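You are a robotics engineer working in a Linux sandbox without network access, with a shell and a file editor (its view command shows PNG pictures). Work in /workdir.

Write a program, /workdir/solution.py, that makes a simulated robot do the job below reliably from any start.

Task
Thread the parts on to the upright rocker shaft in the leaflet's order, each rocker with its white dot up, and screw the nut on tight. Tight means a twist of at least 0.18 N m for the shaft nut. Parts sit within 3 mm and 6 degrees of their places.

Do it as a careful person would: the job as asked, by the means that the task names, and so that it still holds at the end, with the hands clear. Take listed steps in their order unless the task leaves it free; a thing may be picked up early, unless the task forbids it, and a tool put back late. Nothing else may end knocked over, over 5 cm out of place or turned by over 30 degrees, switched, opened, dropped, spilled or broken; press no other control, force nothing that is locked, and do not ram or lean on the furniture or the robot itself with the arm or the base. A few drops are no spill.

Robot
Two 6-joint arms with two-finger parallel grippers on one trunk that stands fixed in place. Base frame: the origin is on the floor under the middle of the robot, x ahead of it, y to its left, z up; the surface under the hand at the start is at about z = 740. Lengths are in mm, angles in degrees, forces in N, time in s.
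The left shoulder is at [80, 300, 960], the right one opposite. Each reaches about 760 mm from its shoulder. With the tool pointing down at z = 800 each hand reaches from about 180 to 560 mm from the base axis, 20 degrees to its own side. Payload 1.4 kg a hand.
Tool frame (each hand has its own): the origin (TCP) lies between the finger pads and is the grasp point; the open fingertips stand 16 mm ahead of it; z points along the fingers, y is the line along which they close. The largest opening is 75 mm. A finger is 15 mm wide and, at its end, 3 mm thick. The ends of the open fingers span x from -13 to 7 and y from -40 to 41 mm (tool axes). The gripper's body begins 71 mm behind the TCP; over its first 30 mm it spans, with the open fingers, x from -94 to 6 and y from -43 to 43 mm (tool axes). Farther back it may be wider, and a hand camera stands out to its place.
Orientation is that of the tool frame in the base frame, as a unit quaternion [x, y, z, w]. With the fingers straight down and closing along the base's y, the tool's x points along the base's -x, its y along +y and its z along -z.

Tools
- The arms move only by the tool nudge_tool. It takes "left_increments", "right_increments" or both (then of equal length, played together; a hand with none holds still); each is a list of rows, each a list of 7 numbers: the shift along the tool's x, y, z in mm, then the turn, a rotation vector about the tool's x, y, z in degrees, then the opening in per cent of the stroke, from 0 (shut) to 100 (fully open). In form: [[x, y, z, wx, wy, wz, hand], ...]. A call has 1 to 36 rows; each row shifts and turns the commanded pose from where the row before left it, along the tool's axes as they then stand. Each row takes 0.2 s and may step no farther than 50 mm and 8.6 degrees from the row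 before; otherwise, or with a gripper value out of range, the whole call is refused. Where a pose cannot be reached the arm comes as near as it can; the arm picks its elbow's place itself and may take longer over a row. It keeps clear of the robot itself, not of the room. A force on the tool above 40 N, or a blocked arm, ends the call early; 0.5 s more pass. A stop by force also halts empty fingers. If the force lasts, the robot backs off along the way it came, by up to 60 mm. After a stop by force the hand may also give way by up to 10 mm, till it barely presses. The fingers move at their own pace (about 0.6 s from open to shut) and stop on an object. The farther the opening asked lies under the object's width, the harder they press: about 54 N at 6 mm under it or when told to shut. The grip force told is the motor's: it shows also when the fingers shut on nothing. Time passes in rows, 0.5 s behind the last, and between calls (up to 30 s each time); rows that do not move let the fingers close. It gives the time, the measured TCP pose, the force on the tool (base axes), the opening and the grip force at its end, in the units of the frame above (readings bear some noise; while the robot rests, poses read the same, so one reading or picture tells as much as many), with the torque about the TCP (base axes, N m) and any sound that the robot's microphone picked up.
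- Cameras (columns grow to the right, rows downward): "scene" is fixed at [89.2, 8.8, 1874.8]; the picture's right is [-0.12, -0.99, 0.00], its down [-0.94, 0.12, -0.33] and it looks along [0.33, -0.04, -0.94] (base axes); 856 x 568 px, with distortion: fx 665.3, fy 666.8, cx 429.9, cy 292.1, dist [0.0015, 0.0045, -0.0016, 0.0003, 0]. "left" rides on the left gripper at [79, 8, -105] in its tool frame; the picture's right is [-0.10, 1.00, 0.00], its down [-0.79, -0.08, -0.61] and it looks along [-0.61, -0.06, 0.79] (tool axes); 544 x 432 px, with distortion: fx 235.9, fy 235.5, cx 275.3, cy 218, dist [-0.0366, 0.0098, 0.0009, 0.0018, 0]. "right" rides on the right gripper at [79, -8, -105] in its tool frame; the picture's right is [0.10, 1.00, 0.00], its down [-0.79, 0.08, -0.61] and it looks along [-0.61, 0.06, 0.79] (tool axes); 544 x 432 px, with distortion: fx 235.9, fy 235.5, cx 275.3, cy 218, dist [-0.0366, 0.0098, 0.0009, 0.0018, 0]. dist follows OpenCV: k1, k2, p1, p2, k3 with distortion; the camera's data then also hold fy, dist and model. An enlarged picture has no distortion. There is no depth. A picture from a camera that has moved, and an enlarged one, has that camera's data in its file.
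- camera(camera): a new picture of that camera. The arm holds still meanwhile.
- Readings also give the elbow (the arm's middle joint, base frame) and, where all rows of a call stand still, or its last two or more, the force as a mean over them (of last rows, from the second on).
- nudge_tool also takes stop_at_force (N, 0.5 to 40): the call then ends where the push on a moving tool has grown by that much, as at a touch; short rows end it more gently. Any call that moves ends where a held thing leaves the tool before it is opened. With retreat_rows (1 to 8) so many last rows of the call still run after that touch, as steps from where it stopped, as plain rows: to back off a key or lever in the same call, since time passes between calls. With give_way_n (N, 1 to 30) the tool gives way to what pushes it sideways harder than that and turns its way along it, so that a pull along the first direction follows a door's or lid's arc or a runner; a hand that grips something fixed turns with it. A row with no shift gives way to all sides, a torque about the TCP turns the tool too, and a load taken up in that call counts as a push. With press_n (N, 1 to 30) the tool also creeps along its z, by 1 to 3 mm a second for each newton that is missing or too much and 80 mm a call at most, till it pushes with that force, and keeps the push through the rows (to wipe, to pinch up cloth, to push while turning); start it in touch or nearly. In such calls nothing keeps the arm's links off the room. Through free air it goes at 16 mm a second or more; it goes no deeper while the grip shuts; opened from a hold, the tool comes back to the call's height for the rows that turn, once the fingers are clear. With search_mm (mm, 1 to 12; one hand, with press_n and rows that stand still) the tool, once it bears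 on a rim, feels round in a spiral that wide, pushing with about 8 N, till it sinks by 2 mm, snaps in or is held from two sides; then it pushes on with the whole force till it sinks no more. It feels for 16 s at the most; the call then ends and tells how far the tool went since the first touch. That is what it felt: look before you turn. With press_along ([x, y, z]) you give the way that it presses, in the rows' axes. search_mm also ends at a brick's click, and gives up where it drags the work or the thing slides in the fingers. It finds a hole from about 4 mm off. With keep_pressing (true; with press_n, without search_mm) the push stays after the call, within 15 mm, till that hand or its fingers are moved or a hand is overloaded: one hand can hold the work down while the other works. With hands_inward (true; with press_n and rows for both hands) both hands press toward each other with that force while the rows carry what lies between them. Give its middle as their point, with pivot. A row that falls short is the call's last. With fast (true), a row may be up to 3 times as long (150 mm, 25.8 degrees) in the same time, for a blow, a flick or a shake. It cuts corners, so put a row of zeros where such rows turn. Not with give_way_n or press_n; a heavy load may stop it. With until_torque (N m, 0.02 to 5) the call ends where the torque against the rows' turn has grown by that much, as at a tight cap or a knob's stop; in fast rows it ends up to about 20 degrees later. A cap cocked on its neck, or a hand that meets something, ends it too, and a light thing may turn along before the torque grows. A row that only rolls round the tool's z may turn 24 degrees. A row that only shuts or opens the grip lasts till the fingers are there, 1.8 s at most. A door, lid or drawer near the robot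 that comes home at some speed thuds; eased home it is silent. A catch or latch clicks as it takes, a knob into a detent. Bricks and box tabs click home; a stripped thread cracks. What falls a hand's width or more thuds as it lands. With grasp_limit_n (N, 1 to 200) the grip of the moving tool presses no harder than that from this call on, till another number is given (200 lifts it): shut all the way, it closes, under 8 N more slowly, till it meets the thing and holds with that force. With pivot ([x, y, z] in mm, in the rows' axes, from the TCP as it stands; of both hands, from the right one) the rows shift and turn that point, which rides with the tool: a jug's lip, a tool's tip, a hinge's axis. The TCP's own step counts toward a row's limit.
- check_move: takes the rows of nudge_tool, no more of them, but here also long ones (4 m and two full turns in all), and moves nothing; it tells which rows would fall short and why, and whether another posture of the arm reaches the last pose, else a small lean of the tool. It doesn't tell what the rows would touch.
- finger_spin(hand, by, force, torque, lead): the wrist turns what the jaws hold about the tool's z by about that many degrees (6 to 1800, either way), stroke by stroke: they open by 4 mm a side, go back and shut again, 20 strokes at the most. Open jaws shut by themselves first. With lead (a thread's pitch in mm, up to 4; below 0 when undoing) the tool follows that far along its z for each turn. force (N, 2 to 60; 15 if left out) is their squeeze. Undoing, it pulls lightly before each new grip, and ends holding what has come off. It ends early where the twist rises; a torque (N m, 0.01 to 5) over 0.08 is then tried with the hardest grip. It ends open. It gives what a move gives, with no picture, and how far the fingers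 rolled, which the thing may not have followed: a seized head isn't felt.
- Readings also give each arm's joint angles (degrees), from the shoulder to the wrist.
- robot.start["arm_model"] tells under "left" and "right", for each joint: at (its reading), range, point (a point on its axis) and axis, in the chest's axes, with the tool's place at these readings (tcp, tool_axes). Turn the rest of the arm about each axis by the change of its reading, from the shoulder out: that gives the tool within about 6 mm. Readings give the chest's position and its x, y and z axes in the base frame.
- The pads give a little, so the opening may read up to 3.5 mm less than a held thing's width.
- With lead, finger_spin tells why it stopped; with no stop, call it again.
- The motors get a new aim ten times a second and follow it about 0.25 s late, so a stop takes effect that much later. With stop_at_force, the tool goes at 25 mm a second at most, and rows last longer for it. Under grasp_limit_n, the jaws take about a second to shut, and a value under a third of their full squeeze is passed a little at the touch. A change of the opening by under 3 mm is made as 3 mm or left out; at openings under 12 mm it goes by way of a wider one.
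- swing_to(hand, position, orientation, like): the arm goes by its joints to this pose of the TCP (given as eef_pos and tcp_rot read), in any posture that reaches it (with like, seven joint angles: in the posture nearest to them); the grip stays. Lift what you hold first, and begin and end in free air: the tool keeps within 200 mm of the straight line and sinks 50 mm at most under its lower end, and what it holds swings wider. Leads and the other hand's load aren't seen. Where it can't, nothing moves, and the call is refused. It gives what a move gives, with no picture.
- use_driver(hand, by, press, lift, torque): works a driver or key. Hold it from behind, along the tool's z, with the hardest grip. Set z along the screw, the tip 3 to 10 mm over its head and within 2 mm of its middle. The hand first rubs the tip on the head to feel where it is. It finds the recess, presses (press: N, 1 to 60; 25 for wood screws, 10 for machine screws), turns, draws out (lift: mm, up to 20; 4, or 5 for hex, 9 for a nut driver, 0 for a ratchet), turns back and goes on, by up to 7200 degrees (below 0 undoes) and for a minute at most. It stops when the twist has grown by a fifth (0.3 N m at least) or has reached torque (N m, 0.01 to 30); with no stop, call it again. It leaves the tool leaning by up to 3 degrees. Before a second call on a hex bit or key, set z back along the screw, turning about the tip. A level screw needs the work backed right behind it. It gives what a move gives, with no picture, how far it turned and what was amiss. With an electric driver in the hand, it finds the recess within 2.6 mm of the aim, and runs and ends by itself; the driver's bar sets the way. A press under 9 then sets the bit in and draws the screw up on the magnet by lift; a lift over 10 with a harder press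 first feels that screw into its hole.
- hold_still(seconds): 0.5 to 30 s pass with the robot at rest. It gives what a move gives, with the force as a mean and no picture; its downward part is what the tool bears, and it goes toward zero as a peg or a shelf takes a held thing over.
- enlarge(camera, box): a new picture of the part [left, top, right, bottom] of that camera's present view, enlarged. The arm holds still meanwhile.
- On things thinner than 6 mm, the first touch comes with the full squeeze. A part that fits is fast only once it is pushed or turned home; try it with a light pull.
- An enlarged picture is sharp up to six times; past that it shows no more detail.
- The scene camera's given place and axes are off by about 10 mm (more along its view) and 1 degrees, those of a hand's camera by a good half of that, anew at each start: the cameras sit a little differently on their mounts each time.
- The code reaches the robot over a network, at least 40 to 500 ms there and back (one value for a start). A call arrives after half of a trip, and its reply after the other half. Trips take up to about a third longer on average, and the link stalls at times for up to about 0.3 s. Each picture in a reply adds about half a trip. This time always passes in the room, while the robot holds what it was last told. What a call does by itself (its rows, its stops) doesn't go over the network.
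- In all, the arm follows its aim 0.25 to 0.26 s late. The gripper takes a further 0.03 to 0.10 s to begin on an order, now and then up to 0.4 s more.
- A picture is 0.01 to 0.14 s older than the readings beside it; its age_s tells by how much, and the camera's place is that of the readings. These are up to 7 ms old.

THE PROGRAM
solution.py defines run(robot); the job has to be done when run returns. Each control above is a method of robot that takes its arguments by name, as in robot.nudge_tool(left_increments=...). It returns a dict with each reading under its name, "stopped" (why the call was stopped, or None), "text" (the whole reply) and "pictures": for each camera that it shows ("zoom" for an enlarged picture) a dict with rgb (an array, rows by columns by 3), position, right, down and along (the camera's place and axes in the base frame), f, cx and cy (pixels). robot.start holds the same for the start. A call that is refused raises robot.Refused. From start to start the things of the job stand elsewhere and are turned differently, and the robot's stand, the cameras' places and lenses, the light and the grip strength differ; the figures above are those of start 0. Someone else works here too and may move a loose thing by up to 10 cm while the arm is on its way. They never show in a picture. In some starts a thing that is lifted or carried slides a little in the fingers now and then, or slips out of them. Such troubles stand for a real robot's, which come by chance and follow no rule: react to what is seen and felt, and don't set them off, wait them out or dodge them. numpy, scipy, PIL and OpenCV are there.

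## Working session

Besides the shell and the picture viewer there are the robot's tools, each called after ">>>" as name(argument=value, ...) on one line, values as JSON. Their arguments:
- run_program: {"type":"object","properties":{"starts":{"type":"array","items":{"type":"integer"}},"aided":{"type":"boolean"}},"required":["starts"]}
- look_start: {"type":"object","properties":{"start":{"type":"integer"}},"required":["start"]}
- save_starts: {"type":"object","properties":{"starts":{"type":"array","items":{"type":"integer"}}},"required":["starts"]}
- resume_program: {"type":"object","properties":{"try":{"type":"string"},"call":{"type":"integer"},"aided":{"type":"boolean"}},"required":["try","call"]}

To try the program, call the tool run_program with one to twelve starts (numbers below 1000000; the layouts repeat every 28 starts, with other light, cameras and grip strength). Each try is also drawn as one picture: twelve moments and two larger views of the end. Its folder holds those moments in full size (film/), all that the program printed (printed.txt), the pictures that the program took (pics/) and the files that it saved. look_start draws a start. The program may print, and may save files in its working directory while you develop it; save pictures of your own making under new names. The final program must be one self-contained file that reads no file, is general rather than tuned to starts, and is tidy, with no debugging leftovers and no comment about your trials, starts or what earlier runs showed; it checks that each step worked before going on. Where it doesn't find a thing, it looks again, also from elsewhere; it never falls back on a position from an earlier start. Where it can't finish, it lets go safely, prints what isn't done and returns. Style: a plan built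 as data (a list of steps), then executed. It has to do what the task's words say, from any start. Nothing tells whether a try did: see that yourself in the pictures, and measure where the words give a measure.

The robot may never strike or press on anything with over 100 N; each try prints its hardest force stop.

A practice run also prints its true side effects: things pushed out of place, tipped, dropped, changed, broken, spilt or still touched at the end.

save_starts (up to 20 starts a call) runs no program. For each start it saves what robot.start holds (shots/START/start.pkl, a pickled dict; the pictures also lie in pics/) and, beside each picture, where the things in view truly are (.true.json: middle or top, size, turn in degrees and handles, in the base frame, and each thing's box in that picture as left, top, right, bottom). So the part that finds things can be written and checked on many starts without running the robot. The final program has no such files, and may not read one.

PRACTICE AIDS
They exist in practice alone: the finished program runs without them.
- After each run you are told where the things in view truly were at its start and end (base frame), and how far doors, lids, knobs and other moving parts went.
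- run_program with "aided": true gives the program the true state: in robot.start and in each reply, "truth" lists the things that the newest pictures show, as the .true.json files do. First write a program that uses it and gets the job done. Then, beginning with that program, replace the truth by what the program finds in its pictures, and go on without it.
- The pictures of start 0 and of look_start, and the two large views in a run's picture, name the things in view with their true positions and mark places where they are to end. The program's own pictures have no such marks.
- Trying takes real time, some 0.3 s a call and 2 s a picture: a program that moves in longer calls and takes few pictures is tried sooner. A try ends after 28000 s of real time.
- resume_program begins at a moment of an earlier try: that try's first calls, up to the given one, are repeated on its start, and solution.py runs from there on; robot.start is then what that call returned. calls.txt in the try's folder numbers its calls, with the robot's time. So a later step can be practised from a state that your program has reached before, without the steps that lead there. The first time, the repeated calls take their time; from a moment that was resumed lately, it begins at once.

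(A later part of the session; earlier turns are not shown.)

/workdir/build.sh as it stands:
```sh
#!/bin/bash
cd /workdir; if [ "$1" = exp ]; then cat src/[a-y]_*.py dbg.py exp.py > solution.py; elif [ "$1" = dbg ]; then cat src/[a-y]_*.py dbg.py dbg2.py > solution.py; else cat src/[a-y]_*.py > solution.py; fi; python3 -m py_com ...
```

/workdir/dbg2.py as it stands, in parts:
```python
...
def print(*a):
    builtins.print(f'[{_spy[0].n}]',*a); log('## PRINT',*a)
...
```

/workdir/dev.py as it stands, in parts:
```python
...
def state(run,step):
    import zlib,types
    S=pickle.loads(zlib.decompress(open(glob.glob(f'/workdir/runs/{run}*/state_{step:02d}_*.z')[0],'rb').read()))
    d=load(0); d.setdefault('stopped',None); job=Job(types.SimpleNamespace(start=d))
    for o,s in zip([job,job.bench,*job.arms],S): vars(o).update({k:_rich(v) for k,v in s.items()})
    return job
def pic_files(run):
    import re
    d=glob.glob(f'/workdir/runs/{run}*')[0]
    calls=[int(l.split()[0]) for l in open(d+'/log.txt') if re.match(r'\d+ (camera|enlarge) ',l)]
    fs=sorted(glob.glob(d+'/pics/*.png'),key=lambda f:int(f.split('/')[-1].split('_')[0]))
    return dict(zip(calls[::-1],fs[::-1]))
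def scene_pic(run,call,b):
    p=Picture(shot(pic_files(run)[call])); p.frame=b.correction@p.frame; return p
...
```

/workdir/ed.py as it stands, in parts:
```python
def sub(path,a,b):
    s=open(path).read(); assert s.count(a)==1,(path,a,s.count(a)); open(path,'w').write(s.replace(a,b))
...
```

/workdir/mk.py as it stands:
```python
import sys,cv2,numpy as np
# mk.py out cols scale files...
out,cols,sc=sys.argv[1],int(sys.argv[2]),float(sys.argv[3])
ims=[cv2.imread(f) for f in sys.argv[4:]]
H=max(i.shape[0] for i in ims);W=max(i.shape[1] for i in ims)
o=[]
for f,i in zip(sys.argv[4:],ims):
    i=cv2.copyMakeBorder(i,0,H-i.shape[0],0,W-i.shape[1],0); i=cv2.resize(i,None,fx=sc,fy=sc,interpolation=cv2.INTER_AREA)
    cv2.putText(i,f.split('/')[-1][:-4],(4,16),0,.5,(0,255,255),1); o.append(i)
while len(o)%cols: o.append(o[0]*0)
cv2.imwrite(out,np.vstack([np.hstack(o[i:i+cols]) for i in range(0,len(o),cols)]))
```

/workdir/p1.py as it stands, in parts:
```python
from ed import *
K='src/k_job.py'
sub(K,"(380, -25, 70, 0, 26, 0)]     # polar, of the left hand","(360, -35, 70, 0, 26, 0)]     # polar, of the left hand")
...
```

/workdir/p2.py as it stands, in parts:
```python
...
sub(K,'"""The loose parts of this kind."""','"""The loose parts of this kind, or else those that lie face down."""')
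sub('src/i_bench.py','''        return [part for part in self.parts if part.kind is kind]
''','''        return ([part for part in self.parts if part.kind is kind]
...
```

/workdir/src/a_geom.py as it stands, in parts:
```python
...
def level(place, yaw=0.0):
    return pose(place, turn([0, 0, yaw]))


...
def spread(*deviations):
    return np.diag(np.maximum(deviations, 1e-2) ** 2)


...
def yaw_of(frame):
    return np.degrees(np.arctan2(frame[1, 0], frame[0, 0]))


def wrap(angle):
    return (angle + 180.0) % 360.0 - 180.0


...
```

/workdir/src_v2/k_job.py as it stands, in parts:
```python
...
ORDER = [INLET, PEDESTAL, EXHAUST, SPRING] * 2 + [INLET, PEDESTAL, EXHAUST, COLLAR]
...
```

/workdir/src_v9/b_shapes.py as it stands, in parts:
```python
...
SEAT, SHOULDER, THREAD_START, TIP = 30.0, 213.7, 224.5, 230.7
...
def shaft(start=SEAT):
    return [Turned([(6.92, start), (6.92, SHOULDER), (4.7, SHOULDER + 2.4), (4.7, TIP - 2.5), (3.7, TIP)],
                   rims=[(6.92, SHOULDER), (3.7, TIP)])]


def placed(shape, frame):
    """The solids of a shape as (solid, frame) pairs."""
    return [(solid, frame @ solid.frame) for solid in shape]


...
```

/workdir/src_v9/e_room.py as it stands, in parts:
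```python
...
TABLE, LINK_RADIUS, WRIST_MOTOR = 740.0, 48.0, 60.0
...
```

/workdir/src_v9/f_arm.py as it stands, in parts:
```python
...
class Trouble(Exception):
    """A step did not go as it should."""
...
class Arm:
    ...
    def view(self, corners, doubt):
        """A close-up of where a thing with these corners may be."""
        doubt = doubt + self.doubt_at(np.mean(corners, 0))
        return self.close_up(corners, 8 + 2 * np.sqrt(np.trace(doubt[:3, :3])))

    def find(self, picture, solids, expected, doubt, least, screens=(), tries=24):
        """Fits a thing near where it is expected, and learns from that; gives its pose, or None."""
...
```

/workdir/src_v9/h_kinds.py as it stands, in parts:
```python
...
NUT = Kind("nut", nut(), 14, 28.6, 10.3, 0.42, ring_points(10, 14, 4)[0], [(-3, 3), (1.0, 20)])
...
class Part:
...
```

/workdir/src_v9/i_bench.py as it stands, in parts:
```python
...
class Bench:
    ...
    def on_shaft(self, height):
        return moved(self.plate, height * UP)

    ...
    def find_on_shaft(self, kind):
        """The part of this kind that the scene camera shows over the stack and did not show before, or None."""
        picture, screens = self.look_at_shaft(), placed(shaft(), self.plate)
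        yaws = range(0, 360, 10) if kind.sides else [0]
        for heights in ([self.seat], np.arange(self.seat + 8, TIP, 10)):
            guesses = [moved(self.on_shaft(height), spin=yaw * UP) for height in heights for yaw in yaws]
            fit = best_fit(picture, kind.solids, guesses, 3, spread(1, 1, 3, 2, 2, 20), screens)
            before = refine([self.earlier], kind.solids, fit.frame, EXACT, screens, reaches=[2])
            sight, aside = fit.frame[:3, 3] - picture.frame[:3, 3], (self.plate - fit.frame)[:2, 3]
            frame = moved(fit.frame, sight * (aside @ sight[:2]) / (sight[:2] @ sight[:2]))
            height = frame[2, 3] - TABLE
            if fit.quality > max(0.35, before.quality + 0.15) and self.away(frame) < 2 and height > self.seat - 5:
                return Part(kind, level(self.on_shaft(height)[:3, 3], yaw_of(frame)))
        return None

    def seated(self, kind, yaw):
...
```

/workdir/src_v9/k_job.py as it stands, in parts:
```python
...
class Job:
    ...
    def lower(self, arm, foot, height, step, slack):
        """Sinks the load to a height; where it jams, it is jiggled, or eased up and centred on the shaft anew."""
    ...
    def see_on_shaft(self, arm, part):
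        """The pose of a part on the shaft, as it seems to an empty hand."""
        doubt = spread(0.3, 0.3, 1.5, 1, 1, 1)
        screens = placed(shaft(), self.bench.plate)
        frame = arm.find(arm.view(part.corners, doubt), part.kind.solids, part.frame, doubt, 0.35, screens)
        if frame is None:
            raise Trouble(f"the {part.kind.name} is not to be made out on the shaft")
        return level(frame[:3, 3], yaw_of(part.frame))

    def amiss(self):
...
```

View /workdir/view/a.png

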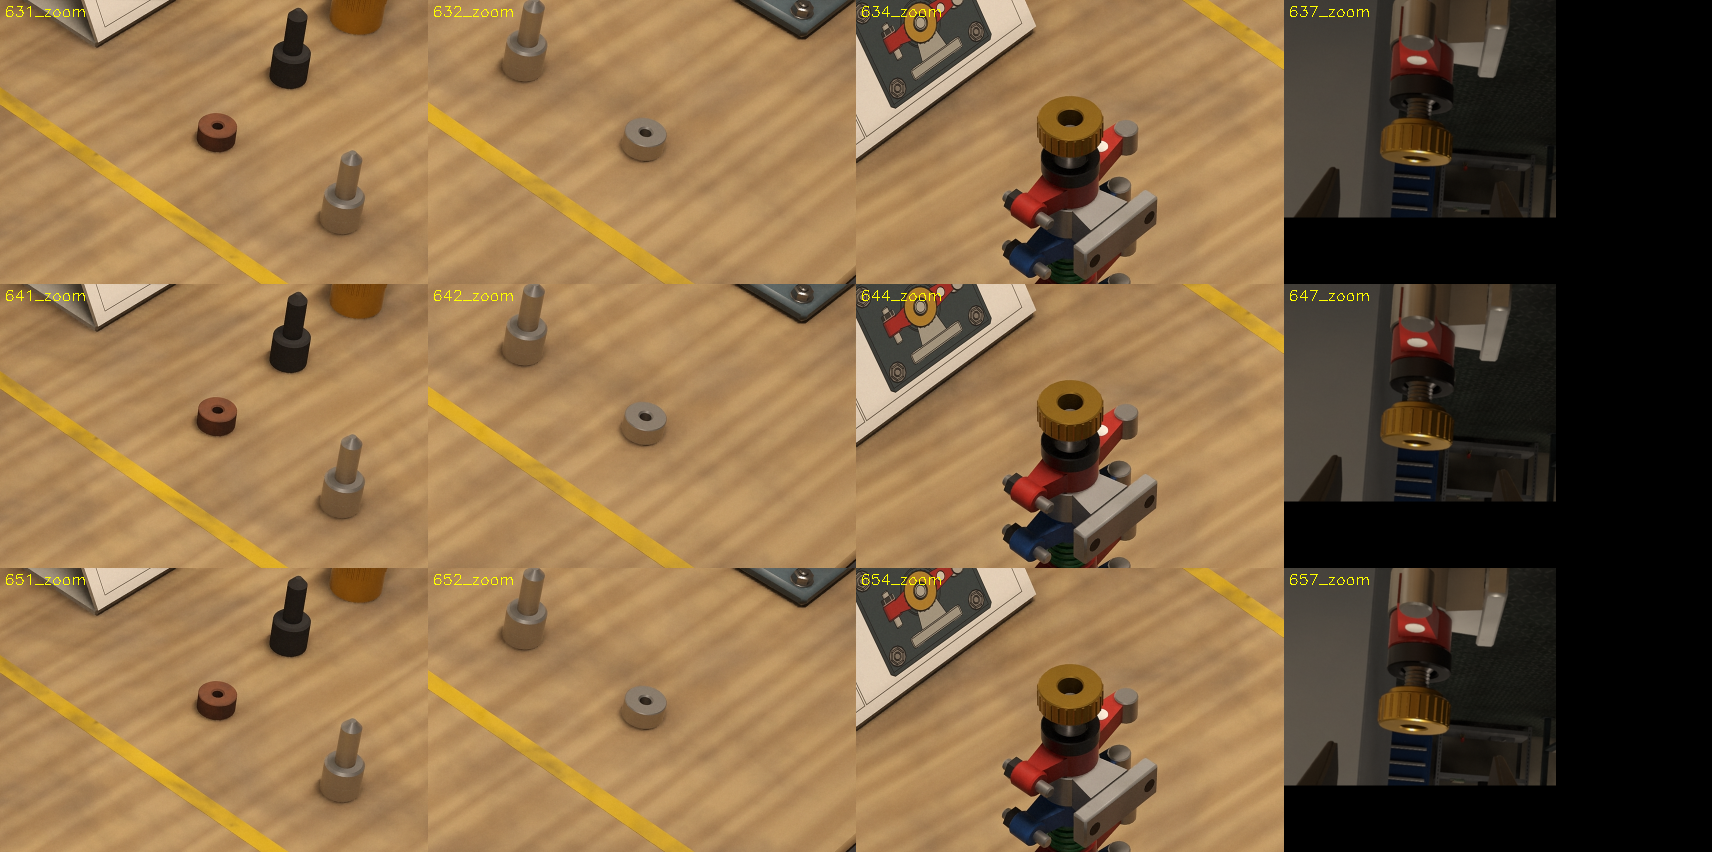

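```bash
cd /workdir && cat dbg2.py dev.py resume.sh lg.sh; ./build.sh dbg
```

```text
# ---- tracing (development only)
import traceback, base64, builtins
_spy=[None]
def log(*a):
    _spy[0].f.write(' '.join(str(x) for x in a)+'\n'); _spy[0].f.flush()
def print(*a):
    builtins.print(f'[{_spy[0].n}]',*a); log('## PRINT',*a)
def near_truth(place,r=60,low=700):
    T=getattr(_spy[0],'truth',None) or []
    return [(t['name'][:3],*t['centre'],t['yaw'],t.get('tilt')) for t in sorted(T,key=lambda t:t['centre'][2]) if norm(np.array(t['centre'][:2])-place[:2])<r and t['centre'][2]>low and 'yaw' in t]
_locate=locate
def locate(picture,solids,prior,doubt,screens=(),tries=24,pitch=1.0):
    t=time.process_time(); fit=_locate(picture,solids,prior,doubt,screens,tries,pitch)
    who=traceback.extract_stack(limit=4); who=[w.name for w in who if w.name not in('locate','find','wrapped')][-1]
    extra=''
    if who=='see_load':
        tr=[t for t in near_truth(fit.frame[:3,3],30) if abs(t[3]-fit.frame[2,3]-8)<9]; extra=f'yaw {yaw_of(fit.frame):.1f} z {fit.frame[2,3]:.1f} tilt {tilt_of(fit.frame):.1f} true {[(t[3:]) for t in tr]}'
    log(f'# fit d{_n[0]+1:03d} {who} q{fit.quality:.2f} d',difference(fit.frame,prior).round(1),extra)
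    im=draw(picture,solids,fit.frame,screens); _n[0]+=1; cv2.imwrite(f'd{_n[0]:03d}_{who}.jpg',im); return fit
_choose=choose
def choose(bench,arms,parts,*a):
    t=time.process_time(); c=_choose(bench,arms,parts,*a)
    log('## choice',c.how,c.part.kind.name,c.part.frame[:2,3].round(),round(yaw_of(c.part.frame)),c.hold.arm.name,c.hold[1:],f'm{c.merit:.1f}',tuple(np.round(c.goal,1).tolist()) if c.how in('take','roll') else np.round(c.goal[-1]) if c.how=='push' else (c.goal[:2,3].round(),round(yaw_of(c.goal))),f'cpu{time.process_time()-t:.1f}'); return c
_ev=eviction
def eviction(bench,arms):
    c=_ev(bench,arms)
    if c: log('## evict',c.how,c.part.kind.name,c.part.frame[:2,3].round(),round(yaw_of(c.part.frame)),c.hold.arm.name,c.hold[1:],f'm{c.merit:.1f}',np.round(c.goal[-1]) if c.how=='push' else (c.goal[:2,3].round(),round(yaw_of(c.goal))))
    return c
_identify=identify
def identify(picture,place,screens=()):
    p=_identify(picture,place,screens); log('## lump',place[:2],p and (p.kind.name+(f' FALLEN{KINDS.index(p.kind)}' if p.kind.tumble else ''),p.frame[:2,3].round(),round(yaw_of(p.frame)),round(tilt_of(p.frame)))); return p
_bf=best_fit
def best_fit(picture,solids,guesses,reach,doubt,screens=(),pitch=1.2):
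    fit=_bf(picture,solids,guesses,reach,doubt,screens,pitch); who=traceback.extract_stack(limit=2)[0].name
    if who not in('identify','find_plate'):
        _n[0]+=1; log(f'# best d{_n[0]:03d} {who} q{fit.quality:.2f}',fit.frame[:3,3].round(1),f'yaw {yaw_of(fit.frame):.1f} tilt {tilt_of(fit.frame):.1f}'); cv2.imwrite(f'd{_n[0]:03d}_{who}.jpg',draw(picture,solids,fit.frame,screens))
    return fit
_fos=Bench.find_on_shaft
def fos(self,kind,*a):
    p=_fos(self,kind,*a); log('## stack',kind.name,p and difference(p.frame,self.on_shaft(self.seat)).round(1)[[2,5]],'truth',[(t[0],*t[3:]) for t in near_truth(self.plate[:3,3],45,760)]); return p
Bench.find_on_shaft=fos
_follow=Arm.follow
def follow(self,poses,step=40.0,free=True,**o):
    r=_follow(self,poses,step,free,**o); who=[w.name for w in traceback.extract_stack(limit=5) if w.name not in('follow','move','travel','settle')][-1]
    log('   >',who,'miss',self.miss(poses[-1]).round(1),'free %.0f'%self.freedom(np.array(poses)).min()); return r
Arm.follow=follow
_cc=Arm.calibrate_camera
def cc(self):
    _cc(self); log('## mount',round(self.mount_quality,2),difference(self.mount,self.told_mount))
Arm.calibrate_camera=cc
def _plain(x):
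    if isinstance(x,Part): return ('Part',x.kind.name,x.frame,[k for k in KINDS if k.name==x.kind.name].index(x.kind),x.likeness)
    if isinstance(x,list): return [_plain(y) for y in x]
    return x
def _rich(x):
    if isinstance(x,tuple) and x and isinstance(x[0],str) and x[0]=='Part': return Part([k for k in KINDS if k.name==x[1]][int(x[3]) if len(x)>3 else 0],x[2],*x[4:])
    if isinstance(x,list): return [_rich(y) for y in x]
    return x
def dump_state(job,name):
    objs=[job,job.bench,*job.arms]
    S=[{k:_plain(v) for k,v in vars(o).items() if k not in('robot','bench','arms','whole','earlier','reply','lens','rng')} for o in objs]
    S[2]['lens'],S[3]['lens']=[dict(a.lens,rgb=a.lens['rgb']*0) for a in job.arms]
    import zlib; open(name,'wb').write(zlib.compress(pickle.dumps(S)))
_co=carry_out
def carry_out(job,step):
    i=[s is step for s in PLAN].index(True); log(f'## STEP {i} {step.name} at call {_spy[0].n}'); dump_state(job,f'state_{i:02d}_{_spy[0].n}.z')
    return _co(job,step)
RESUME=None
_run=run
def run(robot):
    if RESUME:
        import zlib; i,n,blob=RESUME; S=pickle.loads(zlib.decompress(base64.b64decode(blob)))
        robot.start.setdefault('pictures',{}); robot.start['pictures'].update(left=S[2]['lens'],right=S[3]['lens'],scene=dict(S[2]['lens'],position=[0,0,9000]))
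        if 'left_eef_pos' not in robot.start: robot.start.update({k:v for k,v in robot.hold_still(seconds=0.5).items() if k!='pictures'}); n+=1
    _spy[0]=Spy(robot); t=time.process_time()
    try:
        if RESUME:
            _spy[0].n=n; job=Job(_spy[0])
            for o,s in zip([job,job.bench,*job.arms],S): vars(o).update({k:_rich(v) for k,v in s.items()})
            job.bench.earlier=job.bench.look_at_shaft()
            if 'experiment' in globals(): experiment(job)
            else:
                for step in PLAN[i:]:
                    if not carry_out(job,step): print('Not done',step.name); break
        else: _run(_spy[0])
    except Exception: traceback.print_exc(limit=-4)
    pickle.dump(({a:b for a,b in robot.start.items() if a!='pictures'},_spy[0].rec),open('rec.pkl','wb'))
    print('cpu',round(time.process_time()-t))
_wring=Arm.wring
def wring(self,poses,**o):
    limit=o.get('until_torque'); T=near_truth(poses[0][:3,3],45,930); r=_wring(self,poses,**o); self.wrung=r>=SNUG or not limit
    if self.wrung:
        log('## WRING',len(poses),limit,r,'gf',_spy[0].rec[-1][3][self.name+'_gripper_force'],'before',[(t[0],t[4]) for t in T])
    return r
Arm.wring=wring
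_lg=Job.let_go
def let_go(self,arm,opening):
    nut=arm.load is not None and arm.load.kind is NUT and getattr(arm,'wrung',0)
    _lg(self,arm,opening)
    if nut:
        arm.picture(self.bench.newest.corners,60); log('## AFTER',[(t[0],t[4]) for t in near_truth(self.bench.plate[:3,3],45,930)])
Job.let_go=let_go
import glob,pickle,json,sys,time
for f in sorted(glob.glob('/workdir/src/[a-y]_*.py')): exec(compile(open(f).read(),f,'exec'))
np.set_printoptions(precision=2,suppress=True,linewidth=200)
def draw(pic,solids,T,k=2,screens=(),gamma=.6,crop=True,im=None,col=(0,255,0),pitch=1.0):
    P,_=outline(solids,carry(inverse(T),pic.frame[:3,3]),pitch,[(s,inverse(T)@f) for s,f in screens]); uv=pic.project(carry(T,P))
    if im is None:
        im=(255*(pic.rgb[:,:,::-1]/255.)**gamma).astype(np.uint8); im=cv2.resize(im,None,fx=k,fy=k,interpolation=cv2.INTER_CUBIC)
    for u,v in uv[pic.shows(uv)]: cv2.circle(im,(int(round((u+.5)*k-.5)),int(round((v+.5)*k-.5))),1 if k>1 else 0,col,-1)
    if crop and pic.shows(uv).any():
        uv=uv[pic.shows(uv)]; a=np.maximum(uv.min(0)-12,0)*k; b=(uv.max(0)+12)*k; im=im[int(a[1]):int(b[1]),int(a[0]):int(b[0])]
    return im
def sheet(ims,out='/workdir/view/a.png',W=1700):
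    rows=[[]]
    for im in ims:
        if sum(i.shape[1] for i in rows[-1])+im.shape[1]>W and rows[-1]: rows.append([])
        rows[-1].append(im[:,:W])
    o=[]
    for r in rows:
        H=max(i.shape[0] for i in r); x=np.hstack([np.pad(i,((0,H-i.shape[0]),(0,0),(0,0))) for i in r]); o.append(np.pad(x,((0,0),(0,W-x.shape[1]),(0,0))))
    cv2.imwrite(out,np.vstack(o))
def load(s): return pickle.load(open(f'/workdir/shots/{s}/start.pkl','rb'))
def truth(s,c='scene'): return json.load(open(f'/workdir/shots/{s}/pics/000_{c}.true.json'))['things']
SH={'exhaust rocker':(rocker(36),(3.5,0)),'inlet rocker':(rocker(32),(1.5,0)),'shaft pedestal':(pedestal(),(0,-9)),'end collar':(collar(),(0,0)),'shaft nut':(nut(),(0,0)),'spacer spring':(spring(),(0,0))}
def tpose(t): return level([*t['centre'][:2],740],t['yaw'])@pose(-np.r_[SH[t['name']][1],0])
def tplate(s):
    if s%28==23: return level([340,-370,740],-135)
    c=[t['centre'] for t in truth(s%28) if t['name']=='new spacer'][0]; return level([c[0]+60,c[1]+370,740],-90)
def shot(path):
    d=json.load(open(path.replace('.png','.json'))); d['rgb']=cv2.imread(path)[:,:,::-1]; return d
def scatter(x,y,c=None,title='',size=(480,300),yr=None):
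    x,y=np.array(x,float),np.array(y,float); W,H=size; im=np.full((H,W,3),255,np.uint8); x0,x1=x.min(),x.max()+1e-9; y0,y1=yr or (y.min(),y.max()+1e-9)
    X=lambda v:int(40+(v-x0)/(x1-x0)*(W-50)); Y=lambda v:int(H-20-(v-y0)/(y1-y0)*(H-40))
    for v in np.linspace(y0,y1,7): cv2.line(im,(40,Y(v)),(W,Y(v)),(220,220,220)); cv2.putText(im,f'{v:.1f}',(0,Y(v)+4),0,.38,(0,0,0))
    for v in np.linspace(x0,x1,5): cv2.putText(im,f'{v:.1f}',(X(v)-22,H-4),0,.38,(0,0,0))
    for i in range(len(x)):
        t=0 if c is None else float(np.clip(c[i],-1,1)); cv2.circle(im,(X(x[i]),Y(y[i])),2,(int(128-127*t),int(150*(1-abs(t))),int(128+127*t)),-1)
    cv2.putText(im,title,(50,14),0,.5,(0,0,0)); return im
def _rich(x):
    if isinstance(x,tuple) and x and isinstance(x[0],str) and x[0]=='Part': return Part([k for k in KINDS if k.name==x[1]][int(x[3]) if len(x)>3 else 0],x[2],*x[4:])
    if isinstance(x,list): return [_rich(y) for y in x]
    return x
def state(run,step):
    import zlib,types
    S=pickle.loads(zlib.decompress(open(glob.glob(f'/workdir/runs/{run}*/state_{step:02d}_*.z')[0],'rb').read()))
    d=load(0); d.setdefault('stopped',None); job=Job(types.SimpleNamespace(start=d))
    for o,s in zip([job,job.bench,*job.arms],S): vars(o).update({k:_rich(v) for k,v in s.items()})
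    return job
def pic_files(run):
    import re
    d=glob.glob(f'/workdir/runs/{run}*')[0]
    calls=[int(l.split()[0]) for l in open(d+'/log.txt') if re.match(r'\d+ (camera|enlarge) ',l)]
    fs=sorted(glob.glob(d+'/pics/*.png'),key=lambda f:int(f.split('/')[-1].split('_')[0]))
    return dict(zip(calls[::-1],fs[::-1]))
def scene_pic(run,call,b):
    p=Picture(shot(pic_files(run)[call])); p.frame=b.correction@p.frame; return p
def tilt_of(frame): return np.degrees(np.arccos(np.clip(frame[2,2],-1,1)))
#!/bin/bash
# resume.sh RUN STEP [expfile] : debug build that goes on from that step
cd /workdir; ./build.sh dbg; f=$(ls runs/$1*/state_$(printf %02d $2)_*.z | head -1); n=$(echo $f | sed 's/.*_\([0-9]*\)\.z/\1/')
echo "RESUME=($2,$n,'$(base64 -w0 $f)')" >> solution.py; [ -n "$3" ] && cat $3 >> solution.py; echo "resume $(dirname $f | xargs basename) call $n"
#!/bin/bash
# compact log: lg.sh RUN from to   (call numbers)
python3 - "$@" <<'PY'
import sys,re,glob
d=glob.glob(f'/workdir/runs/{sys.argv[1]}*')[0]; a,b=(int(x) for x in sys.argv[2:4]); only=len(sys.argv)>4; n=0; out=[]
for l in open(d+'/log.txt'):
    l=l.rstrip(); m=re.match(r'(\d+) ',l)
    if m: n=int(m[1])
    if not a<=n<=b: continue
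    if m and (' enlarge ' in l or ' camera ' in l): continue
    l=re.sub(r'\[\s+','[',re.sub(r'\s+',' ',l)).replace(' heard=None','').replace(' stop=None','').replace(' {}','').replace("'grasp_limit_n': ",'N').replace('array','')
    l=re.sub(r' pos\[[^]]*\]','',l).replace(', ',' ').replace('. ',' ').replace('.]',']')
    if l.startswith(' >'):
        if not only: out[-1]+=l
    elif not(only and m and 'stop=' not in l and 'heard' not in l): out.append(l[:200] if not only else f'{n} '+l[:170])
print('\n'.join(out))
PY
```

>>> run_program(starts=[1017], aided=true)

```text
start 1017: the program ran to its end; ended at 1716 s after 662 calls; force stops 0; side effects: none; picture: runs/077_start1017/film.png
truly, at the start (base frame, mm): inlet rocker middle [436.0, -27.0, 747.0], turned -11.0 degrees; shaft pedestal middle [424.0, 88.0, 749.0], turned 128.0 degrees; exhaust rocker middle [302.0, -415.0, 747.0], turned -175.0 degrees; spacer spring middle [413.0, -231.0, 750.0], turned -126.0 degrees; inlet rocker middle [328.0, 109.0, 747.0], turned -30.0 degrees; shaft pedestal middle [530.0, -5.0, 749.0], turned -129.0 degrees; exhaust rocker middle [625.0, -350.0, 747.0], turned -175.0 degrees; spacer spring middle [275.0, -120.0, 750.0], turned 34.0 degrees; inlet rocker middle [433.0, -298.0, 747.0], turned 54.0 degrees; shaft pedestal middle [531.0, 105.0, 749.0], turned -73.0 degrees; exhaust rocker middle [260.0, -257.0, 747.0], turned -58.0 degrees; end collar middle [336.0, 9.0, 744.0], turned 131.0 degrees; shaft nut middle [498.0, -144.0, 747.0], turned 81.0 degrees; new nozzle middle [435.0, -480.0, 767.0], turned 90.0 degrees; new spacer middle [345.0, -480.0, 746.0], turned 90.0 degrees; rusty spacer middle [535.0, -480.0, 746.0], turned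 90.0 degrees
truly, at the end (base frame, mm): inlet rocker middle [405.0, -112.0, 777.0], turned -90.0 degrees; shaft pedestal middle [396.0, -111.0, 925.0], turned -85.0 degrees; exhaust rocker middle [406.0, -115.0, 941.0], turned -86.0 degrees; spacer spring middle [405.0, -110.0, 826.0], turned -134.0 degrees; inlet rocker middle [406.0, -112.0, 843.0], turned -88.0 degrees; shaft pedestal middle [396.0, -110.0, 793.0], turned -90.0 degrees; exhaust rocker middle [406.0, -114.0, 875.0], turned -88.0 degrees; spacer spring middle [405.0, -110.0, 892.0], turned -32.0 degrees; inlet rocker middle [406.0, -112.0, 909.0], turned -87.0 degrees; shaft pedestal middle [396.0, -111.0, 859.0], turned -88.0 degrees; exhaust rocker middle [406.0, -114.0, 809.0], turned -89.0 degrees; end collar middle [405.0, -110.0, 952.0], turned 67.0 degrees; shaft nut middle [405.0, -110.0, 971.0], turned 14.0 degrees; new spacer middle [345.0, -480.0, 746.0], turned 90.0 degrees; right spares cupboard door middle [479.0, 538.0, 920.0], turned to 0.0 degrees (shut 0.0, open 105.0); new nozzle middle [435.0, -480.0, 767.0], turned 90.0 degrees
truly, parts that move: right spares cupboard door turns from 0 (shut) to 105 (open) degrees: 0 at the start, 0 to 0 on the way, 0 at the end
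[545] screw the nut on tight: the nut is not to be made out on the shaft
[555] screw the nut on tight: the nut is not to be made out on the shaft
[565] screw the nut on tight: the nut is not to be made out on the shaft
[575] screw the nut on tight: the nut is not to be made out on the shaft
[585] screw the nut on tight: the nut is not to be made out on the shaft
[595] screw the nut on tight: the nut is not to be made out on the shaft
[605] screw the nut on tight: the nut is not to be made out on the shaft
[615] screw the nut on tight: the nut is not to be made out on the shaft
[625] screw the nut on tight: the nut is not to be made out on the shaft
[635] screw the nut on tight: the nut is not to be made out on the shaft
[645] screw the nut on tight: the nut is not to be made out on the shaft
[655] screw the nut on tight: the nut is not to be made out on the shaft
[662] Not done: screw the nut on tight
[662] cpu 516
```

```bash
cd /workdir && grep -E "see_on_shaft|find_on_shaft|## stack|STEP (29|30)" runs/077*/log.txt | cut -c1-110 | tail -46 | head -24; echo; grep -h "see_on_shaft" runs/07[34]*/log.txt runs/068*/log.txt | awk '{print $5}' | sort | uniq -c | head -14 | tr '\n' ' '; python3 mk.py view/a.png 4 0.7 $(ls runs/077*/d*_on_shaft.jpg | tail -4)
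```

```text
## stack red exhaust rocker [0.6 8.1] truth [('inl', 777.0, -90.0, 0), ('sha', 793.0, -90.0, 0), ('exh', 809.0
# fit d167 see_on_shaft q0.47 d [ 1.1 -0.  -2.   0.9  0.7  0.4] 
# best d168 find_on_shaft q0.87 [ 399.1 -110.5  934.6] yaw -87.6 tilt 0.5
## stack red exhaust rocker [1. 3.] truth [('inl', 777.0, -90.0, 0), ('sha', 793.0, -90.0, 0), ('exh', 809.0, 
# best d175 find_on_shaft q0.82 [ 399.4 -109.7  947.8] yaw -92.9 tilt 0.5
## stack collar [-0.1 -2.3] truth [('inl', 777.0, -90.0, 0), ('sha', 793.0, -90.0, 0), ('exh', 809.0, -89.0, 0
## STEP 29 start the nut on its thread at call 520
# best d182 find_on_shaft q0.52 [ 398.1 -109.3  955.2] yaw -86.8 tilt 0.6
## stack nut [-1.9  3.9] truth [('inl', 777.0, -90.0, 0), ('sha', 793.0, -90.0, 0), ('exh', 809.0, -89.0, 0), 
## STEP 30 screw the nut on tight at call 542
# fit d183 see_on_shaft q0.28 d [ 0.2 -0.  -0.1  0.2 -0.1 -0. ] 
# best d190 find_on_shaft q0.49 [ 398.1 -109.3  955.1] yaw -86.6 tilt 0.5
## stack nut [-2.   4.1] truth [('inl', 777.0, -90.0, 0), ('sha', 793.0, -90.0, 0), ('exh', 809.0, -89.0, 0), 
# fit d191 see_on_shaft q0.29 d [-0.1 -0.1 -0.1  0.2 -0.  -0. ] 
# best d198 find_on_shaft q0.51 [ 398.3 -109.3  955.1] yaw -86.6 tilt 0.6
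## stack nut [-1.9  4. ] truth [('inl', 777.0, -90.0, 0), ('sha', 793.0, -90.0, 0), ('exh', 809.0, -89.0, 0), 
# fit d199 see_on_shaft q0.27 d [ 0.  -0.2 -0.1  0.1 -0.1 -0. ] 
# best d208 find_on_shaft q0.54 [ 398.2 -109.3  955.2] yaw -92.8 tilt 0.7
## stack nut [-1.9 -2.2] truth [('inl', 777.0, -90.0, 0), ('sha', 793.0, -90.0, 0), ('exh', 809.0, -89.0, 0), 
# fit d209 see_on_shaft q0.28 d [ 0.1 -0.1 -0.1  0.2  0.  -0. ] 
# best d217 find_on_shaft q0.51 [ 398.3 -109.3  955. ] yaw -92.6 tilt 0.5
## stack nut [-1.9 -2. ] truth [('inl', 777.0, -90.0, 0), ('sha', 793.0, -90.0, 0), ('exh', 809.0, -89.0, 0), 
# fit d218 see_on_shaft q0.26 d [-0.  -0.5 -0.1  0.1 -0.1 -0. ] 
# best d224 find_on_shaft q0.51 [ 398.1 -109.3  955.2] yaw -86.8 tilt 0.6

      2 q0.30       1 q0.35       1 q0.37       1 q0.40       2 q0.42       1 q0.43       1 q0.45       1 q0.47       1 q0.50       1 q0.53       2 q0.56       2 q0.57       1 q0.60       1 q0.63 
```

View /workdir/view/a.png

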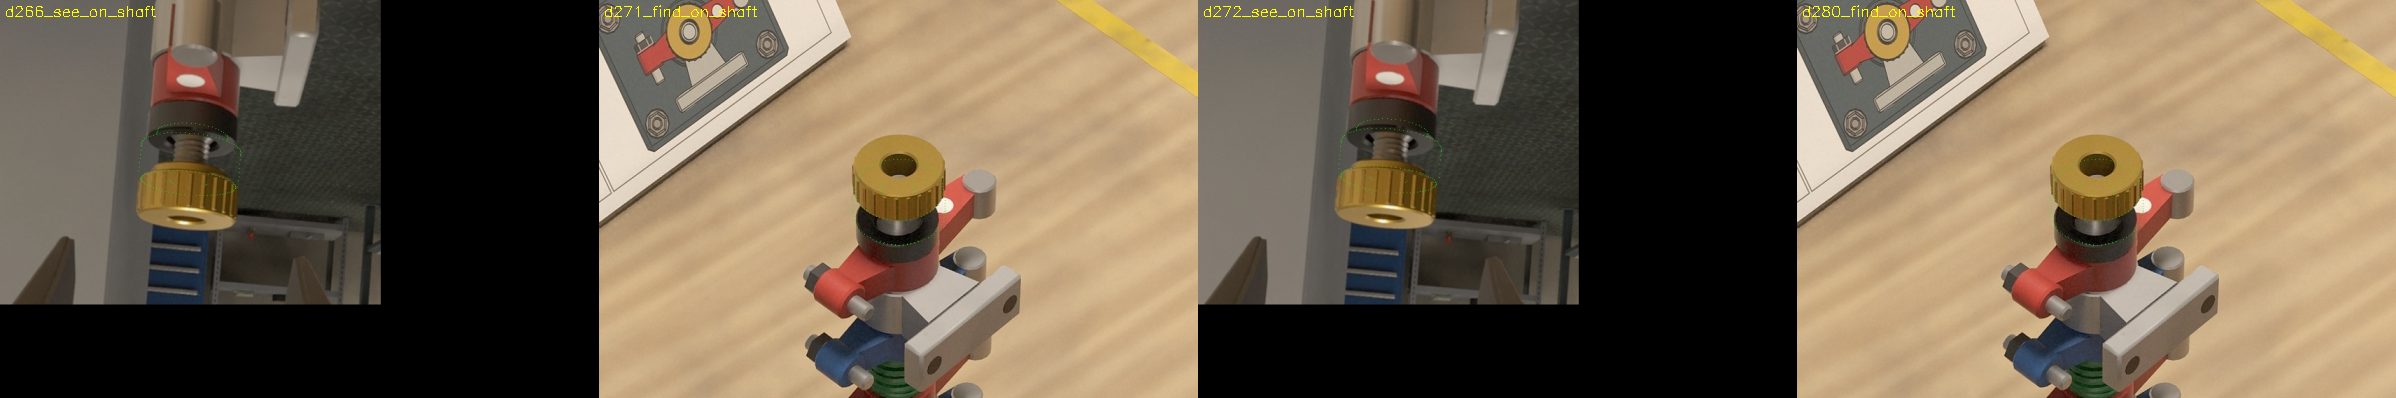

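```bash
cd /workdir && grep -l "earlier" t*.py; cat t96.py; grep -H "see_on_shaft q0.[34]" runs/07[34]*/log.txt runs/068*/log.txt | cut -c1-120
```

```text
t91.py
from dev import *
import re,ast
from multiprocessing import Pool
def one(d):
    run=d.split('/')[1]; pf=pic_files(run); b=state(run,5).bench; out=[]; last=None; prev=None; n=0; cur=None
    for l in open(d+'/log.txt'):
        m=re.match(r"(\d+) enlarge .*scene",l)
        if m: last=int(m[1])
        m=re.match(r'## STEP (\d+)',l)
        if m and int(m[1])>=5 and int(m[1])%2==1: n=(int(m[1])-5)//2; prev=cur
        if l.startswith('## stack'):
            cur=last; kind=(ORDER+[NUT])[n]; T=ast.literal_eval(l.split('truth ')[1])
            if prev is None or (run.endswith('513') and last>300): continue
            seat=SEAT+sum(k.height for k in ORDER[:n]); p=scene_pic(run,cur,b); q=scene_pic(run,prev,b); r=[run[-3:],n,kind.name[:4]]
            if abs(T[-1][1]-(TABLE+seat+kind.height/2))>3: continue
            scr=placed(shaft(),b.plate)
            for tl in(1,3):
                g=[moved(b.on_shaft(seat),spin=y*UP) for y in (range(0,360,10) if kind.sides else [0])]
                fit=best_fit(p,kind.solids,g,3,spread(1,1,3,tl,tl,20),scr)
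                sight, aside = fit.frame[:3, 3] - p.frame[:3, 3], (b.plate - fit.frame)[:2, 3]
                fr = moved(fit.frame, sight * (aside @ sight[:2]) / (sight[:2] @ sight[:2]))
                bq=refine([q],kind.solids,fit.frame,spread(*np.zeros(6)),scr,reaches=[2]).quality
                r+=[fit.quality,bq,fr[2,3]-TABLE-seat,wrap(yaw_of(fr)-yaw_of(b.plate)-T[-1][2]+(-135 if run.endswith('527') else -90)) if kind.sides else 0,b.away(fr)]
            out.append(r)
    return out
R=sum(Pool(4).map(one,sorted(glob.glob('runs/073*'))),[])
for k in sorted({r[2] for r in R}):
    A=np.array([r[3:] for r in R if r[2]==k])
    for o in(0,5):
        B=A[:,o:o+5]; print(k,len(B),'tilt',1+2*(o>0),'q min/med',B[:,0].min().round(2),np.median(B[:,0]).round(2),'before max',B[:,1].max().round(2),'gain min',(B[:,0]-B[:,1]).min().round(2),'dz',B[:,2].min().round(1),B[:,2].max().round(1),'yaw',B[:,3].mean().round(1),B[:,3].std().round(2),abs(B[:,3]).max().round(1),'away',B[:,4].max().round(1))
runs/073_start513/log.txt:# fit d069 see_on_shaft q0.30 d [-0.6 -3.  -3.2 -0.2  1.1  0.8] 
runs/073_start513/log.txt:# fit d219 see_on_shaft q0.40 d [-0.3 -0.3 -3.5  0.3  0.7  0.2] 
runs/073_start513/log.txt:# fit d244 see_on_shaft q0.37 d [-0.5 -1.1 -3.1  0.2  0.7  0.2] 
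runs/073_start513/log.txt:# fit d268 see_on_shaft q0.43 d [ 0.4  0.1  0.5  0.2 -1.1  0.7] 
runs/073_start513/log.txt:# fit d287 see_on_shaft q0.35 d [ 0.1 -0.5  0.1 -0.1 -0.4 -0.5] 
runs/073_start513/log.txt:# fit d304 see_on_shaft q0.30 d [-0.  -0.3  0.  -0.2 -0.4 -0.6] 
runs/073_start513/log.txt:# fit d319 see_on_shaft q0.42 d [-0.1  0.5 -0.1  0.3 -0.2  1.2] 
runs/074_start513/log.txt:# fit d074 see_on_shaft q0.47 d [ 0.2 -0.4 -0.  -0.  -0.2  1.5] 
runs/068_start504/log.txt:# fit d115 see_on_shaft q0.45 d [-0.7  0.2 -2.1  0.3  0.9  0.1] 
runs/068_start504/log.txt:# fit d140 see_on_shaft q0.42 d [-0.1 -0.2 -0.2  0.   0.3 -0.1] 
```

```bash
cd /workdir && python3 - <<'E'
from ed import sub
sub('src/i_bench.py','''        yaws = range(0, 360, 10) if kind.sides else [0]
        for heights in ([self.seat], np.arange(self.seat + 8, TIP, 10)):
''','''        yaws, found = range(0, 360, 10) if kind.sides else [0], []
        for heights, favour in (([self.seat], 0.05), (np.arange(self.seat + 8, TIP, 10), 0)):
''')
sub('src/i_bench.py','''                return Part(kind, level(self.on_shaft(height)[:3, 3], yaw_of(frame)))
        return None
''','''                found.append(Part(kind, level(self.on_shaft(height)[:3, 3], yaw_of(frame)), fit.quality + favour))
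                if fit.quality > 0.7:
                    break
        return max(found, key=lambda part: part.likeness, default=None)
''')
sub('src/k_job.py','''        """The pose of a part on the shaft, as it seems to an empty hand."""
        doubt = spread(0.3, 0.3, 1.5, 1, 1, 1)
        screens = placed(shaft(), self.bench.plate)
        frame = arm.find(arm.view(part.corners, doubt), part.kind.solids, part.frame, doubt, 0.35, screens)
        if frame is None:
            raise Trouble(f"the {part.kind.name} is not to be made out on the shaft")
        return level(frame[:3, 3], yaw_of(part.frame))
''','''        """The pose of a part on the shaft, as it seems to an empty hand; after a poor fit it looks higher and lower."""
        screens = placed(shaft(), self.bench.plate)
        for play, least in ((1.5, 0.5), (5, 0.35)):
            doubt = spread(0.3, 0.3, play, 1, 1, 1)
            frame = arm.find(arm.view(part.corners, doubt), part.kind.solids, part.frame, doubt, least, screens)
            if frame is not None:
                return level(frame[:3, 3], yaw_of(part.frame))
        raise Trouble(f"the {part.kind.name} is not to be made out on the shaft")
''')
E
cat > t97.py <<'E'
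from dev import *
import re,ast
from multiprocessing import Pool
def one(d):
    run=d.split('/')[1]; pf=pic_files(run); b=state(run,5).bench; out=[]; last=None; prev=None; n=0; cur=None
    for l in open(d+'/log.txt'):
        m=re.match(r"(\d+) enlarge .*scene",l)
        if m: last=int(m[1])
        m=re.match(r'## STEP (\d+)',l)
        if m and int(m[1])>=5 and int(m[1])%2==1: n=(int(m[1])-5)//2; prev=cur
        if l.startswith('## stack'):
            cur=last; kind=(ORDER+[NUT])[n]; T=ast.literal_eval(l.split('truth ')[1])
            if prev is None or (run=='073_start513' and last>300) or (run[:3]=='077' and last>560) or not T: continue
            b.stack=[Part(k,np.eye(4)) for k in ORDER[:n]]; p=scene_pic(run,cur,b); b.earlier=scene_pic(run,prev,b); b.look_at_shaft=lambda:p
            tz=T[-1][1]-(TABLE+b.seat+kind.height/2); r=b.find_on_shaft(kind)
            out.append((run,cur,n,kind.name[:4],tz,r and (round(r.likeness,2),round(r.frame[2,3]-TABLE-b.seat-tz,1),round(wrap(yaw_of(r.frame)-yaw_of(b.plate)-T[-1][2]+(-135 if run[-3:] in('527',) else -90)),1) if kind.sides else 0)))
    return out
R=sum(Pool(4).map(one,sorted(sum((glob.glob(f'runs/{r}*') for r in sys.argv[1:]),[]))),[])
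for k in sorted({r[3] for r in R}):
    A=np.array([r[5] for r in R if r[3]==k and r[5] and r[4]>-4]); print(k,len(A),'q',A[:,0].min(),np.median(A[:,0]),'dz',A[:,1].min(),A[:,1].max(),'yaw',abs(A[:,2]).max())
for r in R:
    if (r[5] is None)!=(r[4]<-4) or (r[5] and (abs(r[5][1])>2.5 or abs(r[5][2])>2.5)): print(r)
print('absent',sum(r[4]<-4 for r in R))
E
time python3 t97.py 068 073 074 077 2>&1 | sed 's/np.float64//g' | tail -30
```

```text
multiprocessing.pool.RemoteTraceback: 
"""
Traceback (most recent call last):
  File "/workdir/t97.py", line 14, in one
    b.stack=[Part(k,np.eye(4)) for k in ORDER[:n]]; p=scene_pic(run,cur,b); b.earlier=scene_pic(run,prev,b); b.look_at_shaft=lambda:p
                                                      ~~~~~~~~~^^^^^^^^^^^
  File "/workdir/dev.py", line 55, in scene_pic
    p=Picture(shot(pic_files(run)[call])); p.frame=b.correction@p.frame; return p
                   ~~~~~~~~~~~~~~^^^^^^
KeyError: 109
"""

The above exception was the direct cause of the following exception:

Traceback (most recent call last):
  File "/workdir/t97.py", line 18, in <module>
    R=sum(Pool(4).map(one,sorted(sum((glob.glob(f'runs/{r}*') for r in sys.argv[1:]),[]))),[])
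          ~~~~~~~~~~~^^^^^^^^^^^^^^^^^^^^^^^^^^^^^^^^^^^^^^^^^^^^^^^^^^^^^^^^^^^^^^^^^^^^^
KeyError: 109
real	1m3.989s
user	2m0.670s
sys	0m2.811s
```

```bash
cd /workdir && sed -i 's/if prev is None or (run==/if prev not in pf or (run==/' t97.py && time python3 t97.py 068 073 074 077 2>&1 | sed 's/np.float64//g' | tail -30
```

```text
blue 38 q 0.55 0.815 dz -1.3 2.7 yaw 2.1
coll 17 q 0.64 0.93 dz -1.3 2.2 yaw 0.0
nut 34 q 0.7 0.91 dz -0.4 1.3 yaw 0.0
pede 56 q 0.48 0.78 dz -2.3 3.3 yaw 2.5
red  58 q 0.61 0.85 dz -1.2 3.3 yaw 2.1
spri 35 q 0.89 0.96 dz -1.0 2.8 yaw 0.0
('073_start513', 190, 2, 'red ', 0.0, ((0.62), (3.3), (-1.5)))
('073_start513', 217, 3, 'spri', 0.0, ((0.9), (2.6), 0))
('073_start513', 248, 4, 'blue', 0.0, ((0.63), (2.7), (-1.9)))
('073_start516', 127, 1, 'pede', 0.0, ((0.68), (3.3), (0.0)))
('073_start516', 436, 9, 'pede', 0.0, ((0.72), (3.0), (-0.7)))
('073_start518', 132, 1, 'pede', 0.0, ((0.78), (2.7), (0.2)))
('073_start518', 489, 9, 'pede', 0.0, ((0.86), (2.6), (0.3)))
('073_start527', 259, 5, 'pede', 0.0, ((0.81), (2.8), (0.3)))
('074_start513', 216, 3, 'spri', 0.0, ((0.97), (2.8), 0))
absent 13
real	1m3.951s
user	2m2.347s
sys	0m2.732s
```

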